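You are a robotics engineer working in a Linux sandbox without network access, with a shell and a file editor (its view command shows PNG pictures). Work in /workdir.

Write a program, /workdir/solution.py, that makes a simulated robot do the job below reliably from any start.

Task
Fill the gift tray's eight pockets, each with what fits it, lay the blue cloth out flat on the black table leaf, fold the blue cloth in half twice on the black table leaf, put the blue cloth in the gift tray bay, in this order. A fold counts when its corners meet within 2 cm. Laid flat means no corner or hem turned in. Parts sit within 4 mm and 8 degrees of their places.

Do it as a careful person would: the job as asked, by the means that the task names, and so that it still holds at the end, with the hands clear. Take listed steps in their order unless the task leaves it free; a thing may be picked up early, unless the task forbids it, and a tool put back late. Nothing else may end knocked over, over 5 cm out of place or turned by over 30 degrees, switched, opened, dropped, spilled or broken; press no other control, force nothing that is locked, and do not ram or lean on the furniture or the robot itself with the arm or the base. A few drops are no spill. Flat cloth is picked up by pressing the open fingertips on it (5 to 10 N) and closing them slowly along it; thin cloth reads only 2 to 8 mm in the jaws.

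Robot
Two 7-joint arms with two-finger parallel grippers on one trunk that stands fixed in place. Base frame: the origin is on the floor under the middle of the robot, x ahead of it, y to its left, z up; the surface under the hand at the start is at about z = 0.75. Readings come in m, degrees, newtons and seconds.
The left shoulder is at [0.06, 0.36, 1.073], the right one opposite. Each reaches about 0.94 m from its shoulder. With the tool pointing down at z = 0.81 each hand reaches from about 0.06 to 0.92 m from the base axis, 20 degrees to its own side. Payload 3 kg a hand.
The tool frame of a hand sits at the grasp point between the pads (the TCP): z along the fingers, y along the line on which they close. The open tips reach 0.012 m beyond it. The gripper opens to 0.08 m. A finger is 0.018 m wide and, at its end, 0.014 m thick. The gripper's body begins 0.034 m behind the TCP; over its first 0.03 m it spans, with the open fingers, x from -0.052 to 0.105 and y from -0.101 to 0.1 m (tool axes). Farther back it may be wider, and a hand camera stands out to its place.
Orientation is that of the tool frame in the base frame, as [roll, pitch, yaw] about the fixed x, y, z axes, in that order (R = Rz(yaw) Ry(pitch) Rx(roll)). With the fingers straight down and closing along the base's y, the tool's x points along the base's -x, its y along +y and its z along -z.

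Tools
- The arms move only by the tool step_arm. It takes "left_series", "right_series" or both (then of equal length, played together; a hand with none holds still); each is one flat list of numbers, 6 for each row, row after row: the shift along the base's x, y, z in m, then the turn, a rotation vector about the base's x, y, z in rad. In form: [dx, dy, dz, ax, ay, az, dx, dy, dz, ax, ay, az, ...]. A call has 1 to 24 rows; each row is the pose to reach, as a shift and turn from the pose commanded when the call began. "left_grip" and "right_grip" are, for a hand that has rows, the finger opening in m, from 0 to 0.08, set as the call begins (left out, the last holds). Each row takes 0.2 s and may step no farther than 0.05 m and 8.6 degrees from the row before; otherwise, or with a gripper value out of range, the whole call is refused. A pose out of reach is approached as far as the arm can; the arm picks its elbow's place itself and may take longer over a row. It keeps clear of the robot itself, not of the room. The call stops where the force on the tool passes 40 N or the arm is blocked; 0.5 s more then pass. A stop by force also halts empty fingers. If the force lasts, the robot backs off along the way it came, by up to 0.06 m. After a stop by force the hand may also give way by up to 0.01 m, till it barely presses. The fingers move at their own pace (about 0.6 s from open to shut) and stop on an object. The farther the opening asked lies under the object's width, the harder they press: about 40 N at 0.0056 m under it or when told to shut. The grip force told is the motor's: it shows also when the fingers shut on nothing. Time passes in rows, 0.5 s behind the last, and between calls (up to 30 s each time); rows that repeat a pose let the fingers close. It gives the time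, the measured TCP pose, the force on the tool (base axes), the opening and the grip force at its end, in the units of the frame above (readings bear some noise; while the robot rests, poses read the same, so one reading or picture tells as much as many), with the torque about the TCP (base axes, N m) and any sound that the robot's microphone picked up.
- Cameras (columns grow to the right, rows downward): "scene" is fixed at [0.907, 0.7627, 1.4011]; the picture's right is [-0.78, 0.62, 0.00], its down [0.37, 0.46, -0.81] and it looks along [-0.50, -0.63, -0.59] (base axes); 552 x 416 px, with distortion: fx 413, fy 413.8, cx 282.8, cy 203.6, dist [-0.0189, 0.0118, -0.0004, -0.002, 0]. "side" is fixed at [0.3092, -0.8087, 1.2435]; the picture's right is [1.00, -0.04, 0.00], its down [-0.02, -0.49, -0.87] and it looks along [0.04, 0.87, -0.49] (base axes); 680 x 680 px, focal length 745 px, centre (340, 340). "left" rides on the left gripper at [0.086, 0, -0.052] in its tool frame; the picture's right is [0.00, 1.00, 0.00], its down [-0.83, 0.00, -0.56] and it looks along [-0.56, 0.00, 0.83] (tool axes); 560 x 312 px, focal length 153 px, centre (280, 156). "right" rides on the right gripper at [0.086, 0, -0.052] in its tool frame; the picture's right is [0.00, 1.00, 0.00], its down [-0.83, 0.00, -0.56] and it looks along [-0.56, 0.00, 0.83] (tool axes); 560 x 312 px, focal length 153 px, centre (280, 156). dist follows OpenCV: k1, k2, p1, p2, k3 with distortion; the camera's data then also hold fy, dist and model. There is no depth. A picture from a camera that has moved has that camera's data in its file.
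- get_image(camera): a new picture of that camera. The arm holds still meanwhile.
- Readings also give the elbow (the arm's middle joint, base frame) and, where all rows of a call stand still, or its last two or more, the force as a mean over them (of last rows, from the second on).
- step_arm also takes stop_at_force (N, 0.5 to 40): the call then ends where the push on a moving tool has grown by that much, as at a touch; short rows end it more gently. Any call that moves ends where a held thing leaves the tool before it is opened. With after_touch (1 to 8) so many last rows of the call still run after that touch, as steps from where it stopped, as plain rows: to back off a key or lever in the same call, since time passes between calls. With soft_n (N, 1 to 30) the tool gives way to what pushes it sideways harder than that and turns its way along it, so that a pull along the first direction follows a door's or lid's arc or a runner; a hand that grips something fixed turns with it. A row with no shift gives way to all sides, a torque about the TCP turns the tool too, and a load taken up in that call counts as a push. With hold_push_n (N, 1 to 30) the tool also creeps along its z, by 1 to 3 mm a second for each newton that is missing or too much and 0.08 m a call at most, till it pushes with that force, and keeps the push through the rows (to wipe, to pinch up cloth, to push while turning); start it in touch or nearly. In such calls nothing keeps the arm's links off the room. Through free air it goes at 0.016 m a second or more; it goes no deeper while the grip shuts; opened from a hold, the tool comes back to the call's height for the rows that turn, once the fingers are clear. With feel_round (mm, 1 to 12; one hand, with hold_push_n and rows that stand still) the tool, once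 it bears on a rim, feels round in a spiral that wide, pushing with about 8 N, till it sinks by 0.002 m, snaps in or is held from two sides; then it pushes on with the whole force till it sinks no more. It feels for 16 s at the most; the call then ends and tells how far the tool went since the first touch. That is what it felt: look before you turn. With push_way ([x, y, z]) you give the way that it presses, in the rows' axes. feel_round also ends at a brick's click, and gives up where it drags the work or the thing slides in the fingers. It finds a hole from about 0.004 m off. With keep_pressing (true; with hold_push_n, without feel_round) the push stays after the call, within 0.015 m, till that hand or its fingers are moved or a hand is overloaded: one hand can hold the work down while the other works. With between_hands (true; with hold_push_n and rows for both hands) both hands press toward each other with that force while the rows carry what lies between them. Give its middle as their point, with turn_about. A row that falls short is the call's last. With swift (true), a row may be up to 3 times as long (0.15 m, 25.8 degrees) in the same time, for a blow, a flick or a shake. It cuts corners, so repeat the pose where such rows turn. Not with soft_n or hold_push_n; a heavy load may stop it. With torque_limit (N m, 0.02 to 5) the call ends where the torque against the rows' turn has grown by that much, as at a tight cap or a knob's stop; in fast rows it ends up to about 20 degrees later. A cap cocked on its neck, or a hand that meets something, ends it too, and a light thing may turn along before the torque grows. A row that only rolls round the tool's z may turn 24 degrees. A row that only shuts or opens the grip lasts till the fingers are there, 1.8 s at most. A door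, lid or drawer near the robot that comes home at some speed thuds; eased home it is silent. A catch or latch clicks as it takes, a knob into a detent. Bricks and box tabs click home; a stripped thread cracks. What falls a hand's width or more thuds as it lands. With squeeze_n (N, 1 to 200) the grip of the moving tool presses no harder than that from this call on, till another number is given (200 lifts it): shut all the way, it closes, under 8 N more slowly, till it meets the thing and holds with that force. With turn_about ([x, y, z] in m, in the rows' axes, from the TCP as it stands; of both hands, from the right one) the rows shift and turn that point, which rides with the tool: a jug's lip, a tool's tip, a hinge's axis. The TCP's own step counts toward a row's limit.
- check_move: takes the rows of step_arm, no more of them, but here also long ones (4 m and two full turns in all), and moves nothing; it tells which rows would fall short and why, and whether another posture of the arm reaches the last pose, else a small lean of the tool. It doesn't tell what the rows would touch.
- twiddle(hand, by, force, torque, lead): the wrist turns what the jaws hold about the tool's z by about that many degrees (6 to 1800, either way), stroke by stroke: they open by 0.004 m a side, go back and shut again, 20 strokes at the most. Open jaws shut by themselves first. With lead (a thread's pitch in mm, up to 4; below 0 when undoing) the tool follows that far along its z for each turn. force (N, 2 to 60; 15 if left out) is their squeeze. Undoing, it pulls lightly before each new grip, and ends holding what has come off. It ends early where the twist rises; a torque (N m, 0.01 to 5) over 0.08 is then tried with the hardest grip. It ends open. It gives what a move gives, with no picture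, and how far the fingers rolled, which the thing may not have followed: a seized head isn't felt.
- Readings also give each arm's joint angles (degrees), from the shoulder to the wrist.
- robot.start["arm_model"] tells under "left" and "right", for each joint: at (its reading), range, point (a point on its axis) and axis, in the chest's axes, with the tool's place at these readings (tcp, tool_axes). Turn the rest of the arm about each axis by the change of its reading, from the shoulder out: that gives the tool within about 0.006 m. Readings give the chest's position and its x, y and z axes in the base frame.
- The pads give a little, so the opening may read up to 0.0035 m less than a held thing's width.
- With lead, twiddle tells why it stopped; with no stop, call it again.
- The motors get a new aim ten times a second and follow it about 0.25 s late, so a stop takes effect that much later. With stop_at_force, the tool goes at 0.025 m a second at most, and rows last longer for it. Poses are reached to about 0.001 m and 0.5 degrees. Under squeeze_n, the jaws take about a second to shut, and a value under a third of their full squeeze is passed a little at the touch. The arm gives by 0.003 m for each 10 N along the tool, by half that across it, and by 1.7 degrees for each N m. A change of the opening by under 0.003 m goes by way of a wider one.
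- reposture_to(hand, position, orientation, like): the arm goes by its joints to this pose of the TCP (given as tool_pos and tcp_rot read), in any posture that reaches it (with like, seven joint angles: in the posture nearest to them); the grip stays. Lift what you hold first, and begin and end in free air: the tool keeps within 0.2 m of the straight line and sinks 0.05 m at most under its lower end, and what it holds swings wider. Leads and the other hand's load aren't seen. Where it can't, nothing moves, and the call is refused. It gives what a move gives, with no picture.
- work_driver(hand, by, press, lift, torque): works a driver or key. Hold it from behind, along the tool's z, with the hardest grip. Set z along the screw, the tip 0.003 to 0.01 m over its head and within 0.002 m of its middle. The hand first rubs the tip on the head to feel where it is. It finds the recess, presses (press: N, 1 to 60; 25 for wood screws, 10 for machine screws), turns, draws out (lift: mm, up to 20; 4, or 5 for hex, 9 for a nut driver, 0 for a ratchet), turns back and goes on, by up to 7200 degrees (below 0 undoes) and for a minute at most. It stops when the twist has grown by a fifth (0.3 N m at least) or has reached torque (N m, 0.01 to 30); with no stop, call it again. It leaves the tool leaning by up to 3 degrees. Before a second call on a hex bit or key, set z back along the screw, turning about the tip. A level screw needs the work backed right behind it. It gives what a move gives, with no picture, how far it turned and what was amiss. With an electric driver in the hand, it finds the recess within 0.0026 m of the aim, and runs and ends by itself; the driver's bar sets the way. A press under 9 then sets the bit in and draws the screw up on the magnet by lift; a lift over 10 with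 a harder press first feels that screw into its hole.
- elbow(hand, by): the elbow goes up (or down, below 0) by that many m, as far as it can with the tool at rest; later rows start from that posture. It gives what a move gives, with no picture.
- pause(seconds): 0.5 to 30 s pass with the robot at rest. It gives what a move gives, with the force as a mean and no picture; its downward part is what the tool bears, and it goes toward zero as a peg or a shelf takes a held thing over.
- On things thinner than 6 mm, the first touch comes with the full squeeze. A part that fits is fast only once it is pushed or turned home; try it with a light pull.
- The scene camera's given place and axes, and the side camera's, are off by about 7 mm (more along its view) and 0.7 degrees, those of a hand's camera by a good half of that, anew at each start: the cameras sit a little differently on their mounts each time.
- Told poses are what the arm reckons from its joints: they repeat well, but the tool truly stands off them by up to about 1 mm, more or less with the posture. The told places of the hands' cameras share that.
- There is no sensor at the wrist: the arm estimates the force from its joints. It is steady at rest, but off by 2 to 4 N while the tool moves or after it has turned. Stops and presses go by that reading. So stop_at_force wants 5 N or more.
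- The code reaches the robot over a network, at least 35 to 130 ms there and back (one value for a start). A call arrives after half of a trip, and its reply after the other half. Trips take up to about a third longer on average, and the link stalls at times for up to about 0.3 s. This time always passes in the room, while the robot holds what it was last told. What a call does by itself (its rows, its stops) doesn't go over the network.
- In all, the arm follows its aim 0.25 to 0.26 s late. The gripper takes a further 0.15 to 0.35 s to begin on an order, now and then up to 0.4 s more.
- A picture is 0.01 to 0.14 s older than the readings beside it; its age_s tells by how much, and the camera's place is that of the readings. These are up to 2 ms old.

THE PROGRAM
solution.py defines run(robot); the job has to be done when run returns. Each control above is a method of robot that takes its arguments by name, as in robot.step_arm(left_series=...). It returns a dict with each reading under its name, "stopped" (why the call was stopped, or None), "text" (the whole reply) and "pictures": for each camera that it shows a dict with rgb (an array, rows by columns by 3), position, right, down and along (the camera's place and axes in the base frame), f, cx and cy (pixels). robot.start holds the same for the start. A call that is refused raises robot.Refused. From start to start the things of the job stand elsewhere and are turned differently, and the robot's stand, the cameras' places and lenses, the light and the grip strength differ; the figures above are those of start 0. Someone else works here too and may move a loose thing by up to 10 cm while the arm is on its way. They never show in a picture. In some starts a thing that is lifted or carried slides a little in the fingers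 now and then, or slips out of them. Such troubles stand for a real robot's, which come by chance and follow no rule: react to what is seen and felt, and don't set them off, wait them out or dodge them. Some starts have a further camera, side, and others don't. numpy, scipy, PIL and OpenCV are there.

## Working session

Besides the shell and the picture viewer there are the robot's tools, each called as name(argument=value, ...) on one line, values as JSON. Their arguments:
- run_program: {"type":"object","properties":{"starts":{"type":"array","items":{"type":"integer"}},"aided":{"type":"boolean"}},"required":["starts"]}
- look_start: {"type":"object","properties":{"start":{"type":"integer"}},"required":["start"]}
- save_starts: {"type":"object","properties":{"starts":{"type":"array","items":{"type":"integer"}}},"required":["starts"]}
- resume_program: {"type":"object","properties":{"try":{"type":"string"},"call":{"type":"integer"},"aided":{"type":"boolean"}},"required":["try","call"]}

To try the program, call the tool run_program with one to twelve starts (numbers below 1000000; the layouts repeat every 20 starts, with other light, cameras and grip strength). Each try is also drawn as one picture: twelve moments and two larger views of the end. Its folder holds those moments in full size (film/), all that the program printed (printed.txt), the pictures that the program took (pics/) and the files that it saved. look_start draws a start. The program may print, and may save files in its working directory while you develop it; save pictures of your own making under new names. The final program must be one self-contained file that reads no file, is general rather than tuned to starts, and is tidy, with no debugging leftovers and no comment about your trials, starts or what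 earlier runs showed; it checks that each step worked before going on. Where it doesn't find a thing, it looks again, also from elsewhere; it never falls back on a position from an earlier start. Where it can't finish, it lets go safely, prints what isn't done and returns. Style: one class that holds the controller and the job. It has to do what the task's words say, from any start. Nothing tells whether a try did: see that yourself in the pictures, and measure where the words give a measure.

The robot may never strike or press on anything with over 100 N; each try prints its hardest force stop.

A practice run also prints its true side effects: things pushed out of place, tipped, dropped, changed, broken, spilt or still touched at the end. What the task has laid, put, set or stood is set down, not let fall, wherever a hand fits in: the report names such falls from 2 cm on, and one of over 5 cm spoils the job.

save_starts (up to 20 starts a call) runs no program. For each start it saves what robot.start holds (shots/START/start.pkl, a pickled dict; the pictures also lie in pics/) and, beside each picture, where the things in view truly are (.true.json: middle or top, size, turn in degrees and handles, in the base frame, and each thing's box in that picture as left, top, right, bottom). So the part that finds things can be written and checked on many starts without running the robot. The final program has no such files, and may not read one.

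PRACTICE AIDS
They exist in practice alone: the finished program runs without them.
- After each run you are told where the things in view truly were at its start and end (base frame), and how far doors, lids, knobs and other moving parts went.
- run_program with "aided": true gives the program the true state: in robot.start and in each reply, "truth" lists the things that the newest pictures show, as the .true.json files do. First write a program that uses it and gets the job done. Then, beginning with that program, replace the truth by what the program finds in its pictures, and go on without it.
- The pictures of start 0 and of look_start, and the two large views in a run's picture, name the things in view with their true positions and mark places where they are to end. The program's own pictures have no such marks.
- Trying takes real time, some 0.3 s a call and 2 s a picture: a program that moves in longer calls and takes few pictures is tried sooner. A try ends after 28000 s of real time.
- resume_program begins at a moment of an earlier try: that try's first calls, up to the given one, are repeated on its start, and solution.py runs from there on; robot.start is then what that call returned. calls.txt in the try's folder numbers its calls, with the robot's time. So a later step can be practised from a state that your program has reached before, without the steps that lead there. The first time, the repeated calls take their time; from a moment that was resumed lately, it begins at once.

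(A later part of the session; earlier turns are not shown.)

```bash
cd /workdir; ls; wc -l src/*.py; cat src/h_cloth.py
```

```text
__pycache__
build.py
cm.py
core.py
cs.py
cv.py
dev0.py
devlog.py
ed.py
exp.py
exp2.py
lg.py
lint.py
off.py
pics
runs
sh.py
shc.py
shots
show.py
sol_full.py
solution.py
src
start0
su.py
tmp
tools_a.py
zm.py
zoom.py
zoom2.py
   87 src/a_head.py
   55 src/b_geom.py
  115 src/c_move.py
  214 src/d_see.py
  142 src/e_find.py
  288 src/f_parts.py
  107 src/g_cloth_see.py
  347 src/h_cloth.py
   28 src/z_run.py
 1383 total
    # ------------------------------------------------------------------ holding the cloth

    def level(self, hands, z, **options):
        return self.move({hand: [self.at_height(self.pose[hand], z)] for hand in hands}, **options)

    def stay(self, hands, **options):
        return self.move({hand: [self.pose[hand]] for hand in hands}, **options)

    def press(self, poses, opening, push):
        """Sets the fingertips on the cloth at these poses and presses them down."""
        if not self.travel({hand: self.at_height(pose, TOUCH + 0.05) for hand, pose in poses.items()}, grip=opening):
            return False
        self.level(poses, TOUCH + 0.006, step=0.005, stop_at_force=10)
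        for _ in range(3):
            self.stay(poses, rest=3, hold_push_n=push)
            if all(abs(self.reading[hand + "_force"][2] - push) < 3 for hand in poses):
                break
        return all(np.linalg.norm((self.pose[hand] - pose)[:3]) < 0.02 for hand, pose in poses.items())

    def pinch(self, poses, opening=0.04, thickness=ONE_PLY):
        """Pinches the cloth up at these poses. If a hand has less than that in its jaws, all let go again."""
        if self.press(poses, opening, 7):
            self.stay(poses, rest=1, hold_push_n=7, grip=0, squeeze_n=7.5)
            self.stay(poses, rest=1, hold_push_n=4, grip=0, squeeze_n=30)
            if self.has_cloth(poses, thickness):
                return True
            self.smooth_out(poses, opening)
        self.level(poses, TRAVEL, step=0.02)
        return False

    def has_cloth(self, hands, thickness=ONE_PLY):
        return all(thickness < self.gap(hand) < 0.014 for hand in hands)

    def let_go(self, hands):
        """Eases the fingers apart, and opens them wider once their tips are off the cloth."""
        self.stay(hands, grip=0.016)
        self.move({hand: [self.pose[hand] + HOVER / 4] for hand in hands}, grip=0.045, rest=2)
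        self.level(hands, TRAVEL, step=0.02)
        return True

    def press_crease(self, hold):
        """Lets go of a crease, tips it over ahead with the finger behind it, and presses it flat."""
        self.stay(hold.hands, grip=0.02)
        start, ahead = hold.station, self.heading(hold.station[3] - 90)
        self.carry(hold, *(np.r_[start[:2] + far * ahead, TOUCH + z, start[3]] for far, z in ((0.02, 0.013), (0.03, 0.006))), step=0.008)
        self.stay(hold.hands, rest=3, hold_push_n=7)
        self.level(hold.hands, TRAVEL, step=0.02)
        return True

    def smooth_out(self, hands, opening=0.042, draw=0.0):
        """Lets go by opening the fingers while they press, which undoes the pleat, and draws the cloth ahead."""
        self.stay(hands, rest=2, hold_push_n=5)
        self.stay(hands, rest=1, hold_push_n=5, grip=opening)
        if draw:
            self.move({hand: [self.pose[hand] + [draw, 0, 0, 0, 0]] for hand in hands}, step=0.006, hold_push_n=5)
        self.level(hands, TRAVEL, step=0.02)
        return True

    def abreast(self, hold, station):
        """The poses of the holding hands, back to back about a station (x, y, z, bearing from right to left)."""
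        bearing = station[3]
        return {hand: np.r_[station[:2] + SIDE[hand] * hold.span / 2 * self.heading(bearing), station[2],
                            (bearing - 180, hold.lean) if hand == "left" else (bearing, 0)] for hand in hold.hands}

    def carry(self, hold, *stations, step=0.02, **options):
        """Takes the hands through these stations. Tells whether they got there with the cloth."""
        way = []
        for station in stations:
            turns = int(abs(station[3] - hold.station[3]) / 7) + 2
            way += [self.abreast(hold, at) for at in np.linspace(hold.station, station, turns)[1:]]
            hold.station = np.array(station)
        return (self.move({hand: [poses[hand] for poses in way] for hand in hold.hands}, step=step, **options)
                and self.has_cloth(hold.hands))

    def lift(self, hold):
        x, y, z, bearing = hold.station
        return self.carry(hold, (x, y, max(z, TOUCH + hold.hang - 0.02), bearing), step=0.015)

    def slope(self, hold, end, bearing, floor=0.0):
        """The stations of a landing that begins gently, so that the hanging cloth comes to trail behind the hands."""
        steps = ((0.22, hold.hang + 0.035), (0.21, hold.hang + 0.012), (0.13, hold.hang - 0.01), (0.09, hold.hang - 0.03),
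                 (0.03, SKIM), (0, hold.low))
        return [np.r_[end - back * self.heading(bearing - 90), TOUCH + floor + z, bearing] for back, z in steps]

    def swing_down(self, hold, *slopes):
        """Lifts the cloth and lands it along the first of these slopes that the arms can follow at ease."""
        stations = min(slopes, key=lambda slope: round(max(self.strain(hand, pose) for station in slope
                                                           for hand, pose in self.abreast(hold, station).items()), 1))
        self.lift(hold)
        self.carry(hold, self.at_height(hold.station, stations[0][2] + 0.03), stations[0] + [0, 0, 0.03, 0], rest=4)
        return self.has_cloth(hold.hands) and self.carry(hold, *stations)

    def draw_on(self, hold, end):
        """Lowers the hanging cloth in front of the leaf and draws it on over the edge, which irons it."""
        edge, shoulder, skim = self.leaf[0] - LEAF[0] / 2, self.shoulder("left"), TOUCH + SKIM
        x = edge - np.clip((edge - STAND) / 4, 0.02, 0.035)
        y = min(end[1], shoulder[1] - 0.11 - np.sqrt(max(0, 0.27 ** 2 - (x - shoulder[0]) ** 2)))
        z = skim + 0.05 * (x < STAND + 0.05)
        return (self.lift(hold) and self.carry(hold, (x, y, TOUCH + hold.hang + 0.03, 90), rest=2)
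                and self.carry(hold, (x, y, z, 90), (edge, y, z, 90), (edge + 0.045, (y + end[1]) / 2, skim, 90),
                               (end[0] - 0.05, end[1], skim, 90), (*end, TOUCH + hold.low, 90)))

    def put_back(self):
        """Sets the cloth down on the leaf if a hand still holds it."""
        hands = [hand for hand in HANDS if self.has_cloth([hand])]
        if not hands:
            return
        self.level(HANDS, TABLE + 0.37, step=0.03)
        back = self.spot[0] - np.mean([self.pose[hand][0] for hand in hands])
        self.move({hand: [self.pose[hand] + [back, 0, 0, 0, 0]] for hand in HANDS}, step=0.03)
        hand = hands[-1]
        self.stay(set(HANDS) - {hand}, grip=0.04)
        self.make_room(hand)
        way = [np.r_[self.spot + [0, 0.07 + y * SIDE[hand]], z, -45 * SIDE[hand], 0]
               for y, z in ((-0.17, TABLE + 0.37), (-0.17, TABLE + 0.33), (0.15, TOUCH + SKIM), (0.18, TOUCH + 0.006))]
        if self.go(hand, *way, step=0.025) or self.pose[hand][0] > self.leaf[0] - 0.1:
            self.go(hand, self.at_height(self.pose[hand], TOUCH + 0.006), stop_at_force=10)
            self.smooth_out([hand])

    # ------------------------------------------------------------------ laying the cloth flat

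    def choose_hem(self, cloth, ironed):
        """The two tips that most likely end one hem, for the left and the right hand. A side that is ironed lies best."""
        choices = []
        for right, left in permutations(cloth.tips, 2):
            length = (left.index - right.index) % len(cloth.outline) * 0.001
            chord = left.place - right.place
            span = chord + CORNER_INSET * (self.heading(left.inward) - self.heading(right.inward))
            cost = min(right.doubt, 4) + min(left.doubt, 4) + self.chance.uniform(0, 0.8)
            cost += np.interp(length, (0.26, 0.3, 0.5), (0, 2.5, 6))
            cost += np.interp(np.linalg.norm(chord), (0.27, 0.31), (0, 6))
            cost += np.interp(np.linalg.norm(span), (0.08, 0.11, 0.125, 0.17), (12, 8, 1.5, 0))
            cost -= sum(8 * ((left.place + right.place) / 2 - cloth.middle) @ self.heading(side) for side in ironed[:1])
            choices.append((cost, left, right))
        return min(choices, key=lambda choice: choice[0])[1:]

    def slide(self, cloth, *way):
        """Presses on the cloth and takes it along a way of (place of its middle, turn). Returns its shape afterward."""
        depth = ndimage.distance_transform_edt(cloth.mask) - 500 * np.linalg.norm(cloth.spots - cloth.middle, axis=2)
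        pivot = cloth.spots.reshape(-1, 2)[depth.argmax()]
        hand = "left" if pivot[1] > 0.12 and self.strain("left", np.r_[pivot, TRAVEL, -45, 0]) < 0.3 else "right"
        turn = way[-1][1]
        yaw = self.wrap(-turn, self.bearing(self.spot - self.shoulder(hand)[:2]) - 45 * SIDE[hand] - turn / 2, 180)
        self.make_room(hand)
        if self.press({hand: np.r_[pivot, TOUCH, yaw, 0]}, np.clip(cloth.size[0] - 0.09, 0.03, 0.08), 6):
            self.go(hand, *(np.r_[self.to_base(np.r_[place, self.pose[hand][2], to, 0], np.r_[pivot - cloth.middle, 0]), yaw + to, 0]
                            for place, to in way), step=0.01, hold_push_n=7)
        self.level([hand], TRAVEL, step=0.02)
        self.cloth_at = self.pose[hand][:2]
        return self.see_cloth()

    def arrange(self, cloth, tips):
        """Turns and slides the cloth till the two tips lie abreast on the far side of the work spot. Returns them, or None."""
        goal = self.spot + [CLOTH / 2 - 0.025, 0]
        for _ in range(4):
            left, right = (tip.place for tip in tips)
            turn, middle = self.wrap(90 - self.bearing(left - right)), (left + right) / 2
            if abs(turn) < 25 and np.linalg.norm(middle - goal) < 0.08 and max(left[0], right[0]) < goal[0] + 0.035:
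                return tips
            turned = self.axes(np.r_[0, 0, 0, turn, 0])[:2, :2]
            way = [(self.spot + CLEAR, 0), (self.spot + CLEAR, turn)] if abs(turn) > 25 else []
            before, cloth = cloth, self.slide(cloth, *way, (goal - turned @ (middle - cloth.middle), turn))
            tips = [self.find_tip(cloth, cloth.middle + turned @ (tip.place - before.middle), tip.inward + turn) for tip in tips]
        return None

    def iron(self, cloth):
        """Slides the near side of the cloth out over the leaf's edge and back, which draws it flat."""
        turn = self.wrap(-cloth.yaw, 0, 90)
        out = np.array([self.leaf[0] - LEAF[0] / 2 + 0.035, self.spot[1]])
        return self.slide(cloth, (self.spot, turn), (out, turn), (out, turn), (out, turn), (self.spot + [0.01, 0], turn))

    def take_hem(self, cloth, tips, inset):
        """Pinches both tips, deeper each time that a hand stays empty. Returns the hold, or None."""
        for depth in inset + np.array([0, 0.005, 0.012]):
            tips = self.arrange(cloth, tips)
            if not tips:
                break
            left, right = (tip.place + depth * self.heading(tip.inward) for tip in tips)
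            station = np.r_[(left + right) / 2, TOUCH, min(self.bearing(left - right), 110)]
            hold = Record(hands=HANDS, span=max(np.linalg.norm(left - right), 0.135), lean=0, hang=CLOTH, low=SKIM, station=station)
            if self.take_crease(hold, 0.04, ONE_PLY):
                return hold
            cloth = self.see_cloth()
            tips = [self.find_tip(cloth, tip.place, tip.inward) for tip in tips]
        return None

    def drape(self, cloth, tips, inset):
        """Lifts the cloth by two tips, draws it taut between them and lays it out on the work spot.
        Opposite corners, which stay slack, are no use."""
        hold = self.take_hem(cloth, tips, inset)
        if not (hold and self.lift(hold) and self.carry(hold, np.r_[self.spot, hold.station[2] + 0.04, 90])):
            return False
        hold.span = CLOTH
        slack = self.carry(hold, hold.station, step=0.004, stop_at_force=6)
        if slack and max(tip.doubt for tip in tips) < 3:
            return False
        hold.span = self.pose["left"][1] - self.pose["right"][1] - 0.008
        end, self.cloth_at = self.spot + [0.085, 0], self.spot
        return (self.draw_on(hold, end) and self.carry(hold, np.r_[end, TOUCH + 0.002, 90], step=0.006)
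                and self.smooth_out(HANDS, draw=0.02))

    def worst_side(self, cloth, ironed):
        """The way that the side of a nearly flat cloth faces where the most is missing, sparing those ironed already."""
        gaps = cloth.spots[~cloth.mask & (self.outside(cloth.spots, cloth.centre, cloth.size, cloth.yaw) < 0)] - cloth.centre
        missing = {}
        for side, size in zip(cloth.yaw + np.arange(0, 360, 90), np.tile(cloth.size, 2)):
            area = (gaps @ self.heading(side) > size / 2 - 0.04).sum() * 1e-6 + max(0, CLOTH + 0.003 - size) * CLOTH / 2
            missing[side] = area / 4 ** sum(abs(self.wrap(side - done)) < 45 for done in ironed)
        return max(missing, key=missing.get)

    def lay_flat(self):
        """Drapes the cloth by one hem after another, then irons what is still turned in. Returns its shape.
        Cloth that stays doubled is pinched farther in, where the fingers take the top ply alone."""
        cloth, ironed, stalled = self.see_cloth(), [], 0
        for _ in range(ROUNDS):
            if self.is_flat(cloth):
                return cloth
            if len(ironed) < 4 and self.is_spread(cloth):
                turn = self.wrap(180 - self.worst_side(cloth, ironed))
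                if abs(turn) > 45:
                    cloth = self.slide(cloth, (self.spot + CLEAR, 0), (self.spot + CLEAR, turn))
                ironed = [side + turn for side in ironed] + [180]
                if self.is_spread(cloth):
                    cloth = self.iron(cloth)
            else:
                area = cloth.area
                if not self.drape(cloth, self.choose_hem(cloth, ironed), CORNER_INSET + 0.03 * (stalled % 3 == 2)):
                    self.put_back()
                cloth, ironed = self.see_cloth(), [180]
                stalled = stalled + 1 if cloth.area < min(1.1 * area, 0.6 * CLOTH ** 2) else 0
        raise RuntimeError("the cloth does not lie flat")

    # ------------------------------------------------------------------ folding and packing the cloth

    def take_crease(self, hold, opening, thickness):
        """Pinches a pleat up at the hold's station; the hands line up apart before they close in."""
        above = self.at_height(hold.station, TRAVEL)
        if len(hold.hands) > 1 and hold.span < 0.18:
            self.travel(self.abreast(Record(**{**vars(hold), "span": 0.24}), above), grip=opening)
            self.move({hand: [pose] for hand, pose in self.abreast(hold, above).items()}, step=0.015)
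        return self.pinch(self.abreast(hold, hold.station), opening, thickness)

    def fold_once(self, cloth):
        """Lifts the flat cloth by its middle line and lays it down doubled, aslant for the next fold."""
        corners = np.array([self.find_tip(cloth, place, self.bearing(cloth.middle - place)).place for place in self.corners(cloth, 0)])
        bearing = self.bearing((-1, 1, 1, -1) @ corners)
        middle = corners.mean(0) - 0.002 * self.heading(bearing - 90)
        hold = Record(hands=HANDS, span=CLOTH - 0.045, lean=0, hang=0.11, low=0.012, station=np.r_[middle, TOUCH, bearing])
        slopes = [self.slope(hold, self.spot + [0.03, y], 135) for y in (0.08, 0.06, 0.04, 0.02)]
        return self.take_crease(hold, 0.038, ONE_PLY) and self.swing_down(hold, *slopes) and self.press_crease(hold)

    def fold_again(self, strip):
        """Lifts both plies of the strip by its middle and lays it down doubled, with the new crease standing up."""
        corners = self.corners(strip, -45)
        bearing = self.bearing(corners[0] - corners[3]) + 90
        middle = corners[::3].mean(0) + 0.06 * self.heading(bearing) - 0.002 * self.heading(bearing - 90)
        hold = Record(hands=HANDS, span=0.102, lean=-16, hang=0.1, low=0.008, station=np.r_[middle, TOUCH, bearing])
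        slope = self.slope(hold, np.array([max(self.spot[0] + 0.06, STAND + 0.27), self.spot[1] - 0.02]), 90)
        done = self.take_crease(hold, 0.066, TWO_PLIES) and self.swing_down(hold, slope) and self.let_go(HANDS)
        if not any(self.has_cloth([hand]) for hand in HANDS):
            hold.span = 0.24
            self.carry(hold, self.at_height(hold.station, TRAVEL))
        return done

    def fold(self):
        """Lays the cloth flat and folds it twice, afresh if a fold comes out crooked. Returns its shape."""
        for _ in range(5):
            cloth = self.lay_flat()
            for step, was, wanted in ((self.fold_once, self.is_flat, self.is_strip), (self.fold_again, self.is_strip, self.is_square)):
                for _ in range(3):
                    if was(cloth):
                        if not step(cloth):
                            self.put_back()
                        cloth = self.see_cloth()
                if not wanted(cloth):
                    break
            else:
                return cloth
        raise RuntimeError("the folds came out crooked")

    def take_folded(self, cloth):
        """Grips the folded cloth by its last crease, which lies ahead. The finger on the cloth stands still
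        while the other sweeps in, so that no ply is dragged. Returns the hold, or None."""
        right, left = self.corners(cloth, 0)[:2]
        bearing = self.bearing(left - right)
        ahead = self.heading(bearing - 90)
        root = (left + right) / 2 - 0.033 * ahead
        if self.press({"right": np.r_[root + 0.025 * ahead, TOUCH, bearing, 0]}, 0.05, 7):
            for opening in (0.04, 0.03, 0.02, 0.01, 0):
                self.go("right", np.r_[root + opening / 2 * ahead, self.pose["right"][2:]], hold_push_n=7, grip=opening, squeeze_n=200)
            self.stay(["right"], rest=1, hold_push_n=4, grip=0)
            if self.has_cloth(["right"], TWO_PLIES):
                return Record(hands=["right"], span=0, lean=0, hang=0.105, low=0.012, station=np.r_[root, TOUCH, bearing])
        self.let_go(["right"])
        return None

    def choose_spot(self):
        """The spot on the leaf for the work on the cloth: before the robot, and clear of the tray."""
        corners = self.to_base(self.tray, self.box(*np.outer(TRAY / 2, (-1, 1)), (0,)))
        self.spot = self.cloth_at = np.array([self.leaf[0] - 0.02, max(0, corners[:, 1].max() + CLOTH / 2 + 0.04)])

    def see_bay(self):
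        """Looks down on the tray. Returns spots round the bay, in the tray's frame, and how bright blue they are."""
        self.make_room("right")
        for _ in range(3):
            self.travel({"right": self.lookout("right", self.to_base(self.tray, (0, BAY_Y / 2, 0)), 0.24)}, grip=0.08, rest=1)
            view = self.look("right")
            pose = self.spot_tray(view, self.tray)
            if pose is not None and self.fit_tray([view], pose, reaches=(2,))[1] > 0.5:
                self.tray = pose
                own = self.grid((0, BAY_Y), BAY + 0.16, 0.002)
                spots = self.to_base(pose, np.dstack([own, np.zeros(own.shape[:2])]))[..., :2]
                blue = view.rgb[..., 1] * (self.likeness(view, CLOTH_COLOUR) + self.likeness(view, TRAY_COLOUR) > 0.5)
                return own, self.chart(view, blue, spots, TABLE + TRAY_FLOOR + 0.004)
            self.find_tray()
        raise RuntimeError("the gift tray's bay was not found")

    def pack_cloth(self):
        """Folds the cloth and lays it in the bay, sliding it in if it lies over the rim."""
        self.choose_spot()
        own, shades = self.see_bay()
        beyond = self.outside(own, np.array([0, BAY_Y]), BAY)
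        bare, cloth = np.median(shades[beyond < -0.01]), None
        for _ in range(5):
            if cloth is None or not self.is_square(cloth):
                cloth = self.fold()
            hold = self.take_folded(cloth)
            middle = self.to_base(self.tray, (0, BAY_Y, 0))[:2]
            yaws = sorted(self.wrap(self.tray[3] + np.array([0, -90, 180])), key=abs)[:2]
            if hold and self.swing_down(hold, *(self.slope(hold, middle + 0.045 * self.heading(yaw), yaw + 90, TRAY_FLOOR) for yaw in yaws)):
                self.let_go(hold.hands)
            self.put_back()
            for _ in range(3):
                covered = ndimage.binary_opening(self.see_bay()[1] > 1.3 * bare, iterations=2)
                inside = own[covered & (beyond < 0.004)]
                if len(inside) * 0.002 ** 2 < CLOTH ** 2 / 10:
                    break
                if len(inside) > 0.98 * covered.sum():
                    return
                start, end = (self.hand_pose("right", np.r_[self.to_base(self.tray, np.r_[spot, 0])[:2], TOUCH + TRAY_FLOOR], 45)
                              for spot in (inside.mean(0), inside.mean(0) + [0, BAY_Y] - own[covered].mean(0)))
                if self.press({"right": start}, 0.02, 5):
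                    self.go("right", end, step=0.005, hold_push_n=5)
                self.level(["right"], TRAVEL)
            cloth = self.see_cloth()
        raise RuntimeError("the cloth could not be laid in the bay")
```

```bash
cd /workdir; cat src/g_cloth_see.py src/z_run.py; cat solution.py; cat sol_full.py
```

```text
    # ------------------------------------------------------------------ seeing the cloth

    def cloth_mask(self, view, spots, z=TABLE + 0.002):
        """The spots that the cloth covers on the leaf, as the view shows it."""
        blue = self.chart(view, view.rgb[..., 2] - view.rgb[..., 0], spots, z)
        sure = self.chart(view, self.likeness(view, CLOTH_COLOUR), spots, z) > 0.5
        tray = self.to_base(self.tray, self.box(*np.outer(TRAY / 2 + 0.002, (-1, 1)), (0, TRAY_RIM)))
        free = self.chart(view, self.shade(view, [tray]), spots, z) < 0.5
        sure &= free & (self.outside(spots, self.leaf, LEAF) < 0)
        if not sure.any():
            return sure
        blobs, count = ndimage.label(ndimage.binary_opening(free & (blue > 0.45 * np.median(blue[sure])), iterations=2))
        largest = np.bincount(blobs[sure], minlength=count + 2)[1:].argmax() + 1
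        return ndimage.binary_fill_holes(blobs == largest)

    def trace(self, mask, spots):
        """The shape in a map of 1 mm cells: its area, middle, outline (anticlockwise) and tips, and the rectangle
        round it: centre, size (the shorter side first) and yaw (of the shorter side)."""
        contour = max(cv2.findContours(mask.astype(np.uint8), cv2.RETR_EXTERNAL, cv2.CHAIN_APPROX_NONE)[0], key=len)
        ring = ndimage.gaussian_filter1d(spots[contour[:, 0, 1], contour[:, 0, 0]], 1, axis=0, mode="wrap")
        outline = self.along(ring, 0.001)[0]
        centre, size, yaw = cv2.minAreaRect((outline * 1000).astype(np.float32))
        return Record(mask=mask, spots=spots, area=mask.sum() * 1e-6, middle=spots[mask].mean(0), outline=outline,
                      tips=self.tips(outline), centre=np.array(centre) / 1000, size=np.sort(size) / 1000,
                      yaw=yaw + 90 * (size[0] > size[1]))

    def tips(self, outline):
        """The points of an outline that may be corners, each with how blunt and crooked it is."""
        ahead, behind = np.roll(outline, -14, 0) - outline, np.roll(outline, 14, 0) - outline
        angles = (self.bearing(behind.T) - self.bearing(ahead.T)) % 360
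        tips = []
        for index in np.flatnonzero((angles < 135) & (angles == ndimage.minimum_filter1d(angles, 29, mode="wrap"))):
            arms = [outline.take(index + way * np.arange(5, 27), 0, mode="wrap") for way in (1, -1)]
            lines = [np.polyfit(np.arange(len(arm)), arm, 1) for arm in arms]
            ways = [slope / np.linalg.norm(slope) for slope, _ in lines]
            angle = (self.bearing(ways[1]) - self.bearing(ways[0])) % 360
            if 25 < angle < 135:
                place = lines[0][1] + ways[0] * np.linalg.solve(np.c_[ways[0], -ways[1]], lines[1][1] - lines[0][1])[0]
                blunt = np.linalg.norm(outline - place, axis=1).min()
                crooked = sum(np.std(arm @ [-way[1], way[0]]) for arm, way in zip(arms, ways))
                inward = self.bearing(ways[0] + ways[1])
                radius = blunt / (1 / np.sin(np.radians(angle / 2)) - 1)
                faults = (angle - 92) / 10, (78 - angle) / 20, (radius - 0.007) / 0.003, (crooked - 0.0005) / 0.0004
                tips.append(Record(index=index, place=place + max(0, blunt - 0.002) * self.heading(inward), angle=angle,
                                   inward=inward, doubt=np.maximum(faults, 0).sum()))
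        for outward in (-120, -60, 60, 120):
            index = (outline @ self.heading(outward)).argmax()
            if all(np.linalg.norm(tip.place - outline[index]) > 0.03 for tip in tips):
                tips.append(Record(index=index, place=outline[index], angle=135, inward=outward + 180, doubt=6))
        return tips

    def corners(self, cloth, ahead):
        """Where the sides of a nearly rectangular cloth meet: ahead right, ahead left, behind left, behind right."""
        lines = []
        for side in self.wrap(cloth.yaw, ahead, 90) + np.arange(-90, 270, 90):
            out, along = self.heading(side), self.heading(side + 90)
            across, depth = (cloth.outline - cloth.centre) @ along, (cloth.outline - cloth.centre) @ out
            own = (depth > depth.max() - 0.025) & (np.abs(across) < across.max() - 0.018)
            slope, level = np.polyfit(across[own], depth[own], 1)
            lines.append(np.r_[out - slope * along, level])
        meetings = np.stack([lines, np.roll(lines, -1, 0)], 1)
        return cloth.centre + np.linalg.solve(meetings[..., :2], meetings[..., 2:])[..., 0]

    def find_tip(self, cloth, place, inward):
        """The tip of the cloth that is most like one expected at that place."""
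        return min(cloth.tips, key=lambda tip: (np.linalg.norm(tip.place - place) / 0.015 + min(tip.doubt, 4) / 2
                                                + abs(self.wrap(tip.inward - inward)) / 30))

    @staticmethod
    def fills(cloth, least, most, share):
        """Whether the cloth's shape is a rectangle of a size between these two."""
        return bool((cloth.size > least).all() and (cloth.size < most).all() and cloth.area > share * cloth.size.prod())

    @staticmethod
    def is_spread(cloth):
        return cloth.area > 0.78 * CLOTH ** 2 and cloth.size[1] < CLOTH + 0.025

    def is_flat(self, cloth):
        corners = [tip for tip in cloth.tips if tip.doubt < 3 and np.linalg.norm(tip.place - cloth.centre) > 0.66 * CLOTH]
        return len(corners) == 4 and cloth.area > 0.94 * CLOTH ** 2 and self.fills(cloth, CLOTH - 0.009, CLOTH + 0.016, 0.92)

    def is_strip(self, cloth):
        return self.fills(cloth, (CLOTH / 2 - 0.01, CLOTH - 0.01), (CLOTH / 2 + 0.01, CLOTH + 0.014), 0.9)

    def is_square(self, cloth):
        return self.fills(cloth, CLOTH / 2 - 0.012, CLOTH / 2 + 0.014, 0.87)

    def see_cloth(self):
        """Looks down on the cloth, searching the leaf for it if need be, and returns its shape."""
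        self.make_room("right")
        places = [self.cloth_at] + [self.leaf + [0, y] for y in (0, 0.3, -0.3)]
        for _ in range(7):
            if not places:
                break
            place = places.pop(0)
            self.travel({"right": self.lookout("right", place, 0.32)}, grip=0.08, rest=1)
            self.straighten("right")
            spots = self.grid((self.leaf[0], place[1]), (0.5, 0.8), 0.001)
            mask = self.cloth_mask(self.look("right"), spots)
            if mask.sum() > 4000:
                cloth = self.trace(mask, spots)
                self.cloth_at = cloth.middle
                if np.linalg.norm(cloth.middle - place) < 0.06:
                    return cloth
                places.insert(0, cloth.middle)
        raise RuntimeError("the blue cloth was not found")

    # ------------------------------------------------------------------ the job

    def stand_clear(self):
        """Sets down whatever is still held and takes the hands aside."""
        self.put_back()
        for hand in HANDS:
            if self.reading[hand + "_finger_force"] > 5 and not self.empty(hand):
                self.level([hand], TOUCH, step=0.01, stop_at_force=8)
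                self.go(hand, grip=self.gap(hand) + 0.01)
            self.park(hand)

    def run(self):
        steps = [("filling the pockets", (self.find_leaf_and_tray, self.calibrate_right, self.fill_pockets)),
                 ("laying the cloth flat, folding it and putting it in the bay", (self.pack_cloth,)),
                 ("the last look at the pockets", (self.fill_pockets,))]
        try:
            while steps:
                for action in steps[0][1]:
                    action()
                print("Done:", steps.pop(0)[0])
        except (RuntimeError, self.robot.Refused) as trouble:
            print(f"Not done: {'; '.join(name for name, _ in steps)} ({trouble})")
        with suppress(self.robot.Refused):
            self.stand_clear()


def run(robot):
    GiftTrayPacker(robot).run()
import sys; sys.path.insert(0,'/workdir')
from exp2 import *
def run(robot):
    try:
        g=instrument(resume(robot,'047_start79')); core.ROUNDS=2
        g.pack_cloth(); g.fill_pockets(); g.stand_clear()
        g.reading=robot.elbow(hand='right',by=-.1); log('NOTE',g.reading['right_joint angles']); g.straighten('right'); log('NOTE',g.reading['right_joint angles'],g.reading['right_tool_pos']); g.go('right',g.pose['right']+HOVER); log('NOTE',g.reading['right_tool_pos'],g.reading['right_tcp_rot'])
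    except Exception: log(traceback.format_exc()); print('EXC')
import sys; sys.path.insert(0,'/workdir')
from devlog import *
def run(robot):
    t=time.time(); g=instrument(watch(make(robot,CQ))); core.ROUNDS=11
    lf=g.lay_flat; n=[0]
    def once():
        n[0]+=1
        if n[0]>1 and g.see_cloth().area<.04: raise RuntimeError('refold')
        return lf()
    g.lay_flat=once
    try: g.run()
    except Exception: log(traceback.format_exc()); print('EXC')
    print(len(g.packed),round(time.time()-t),g.robot.calls)
```

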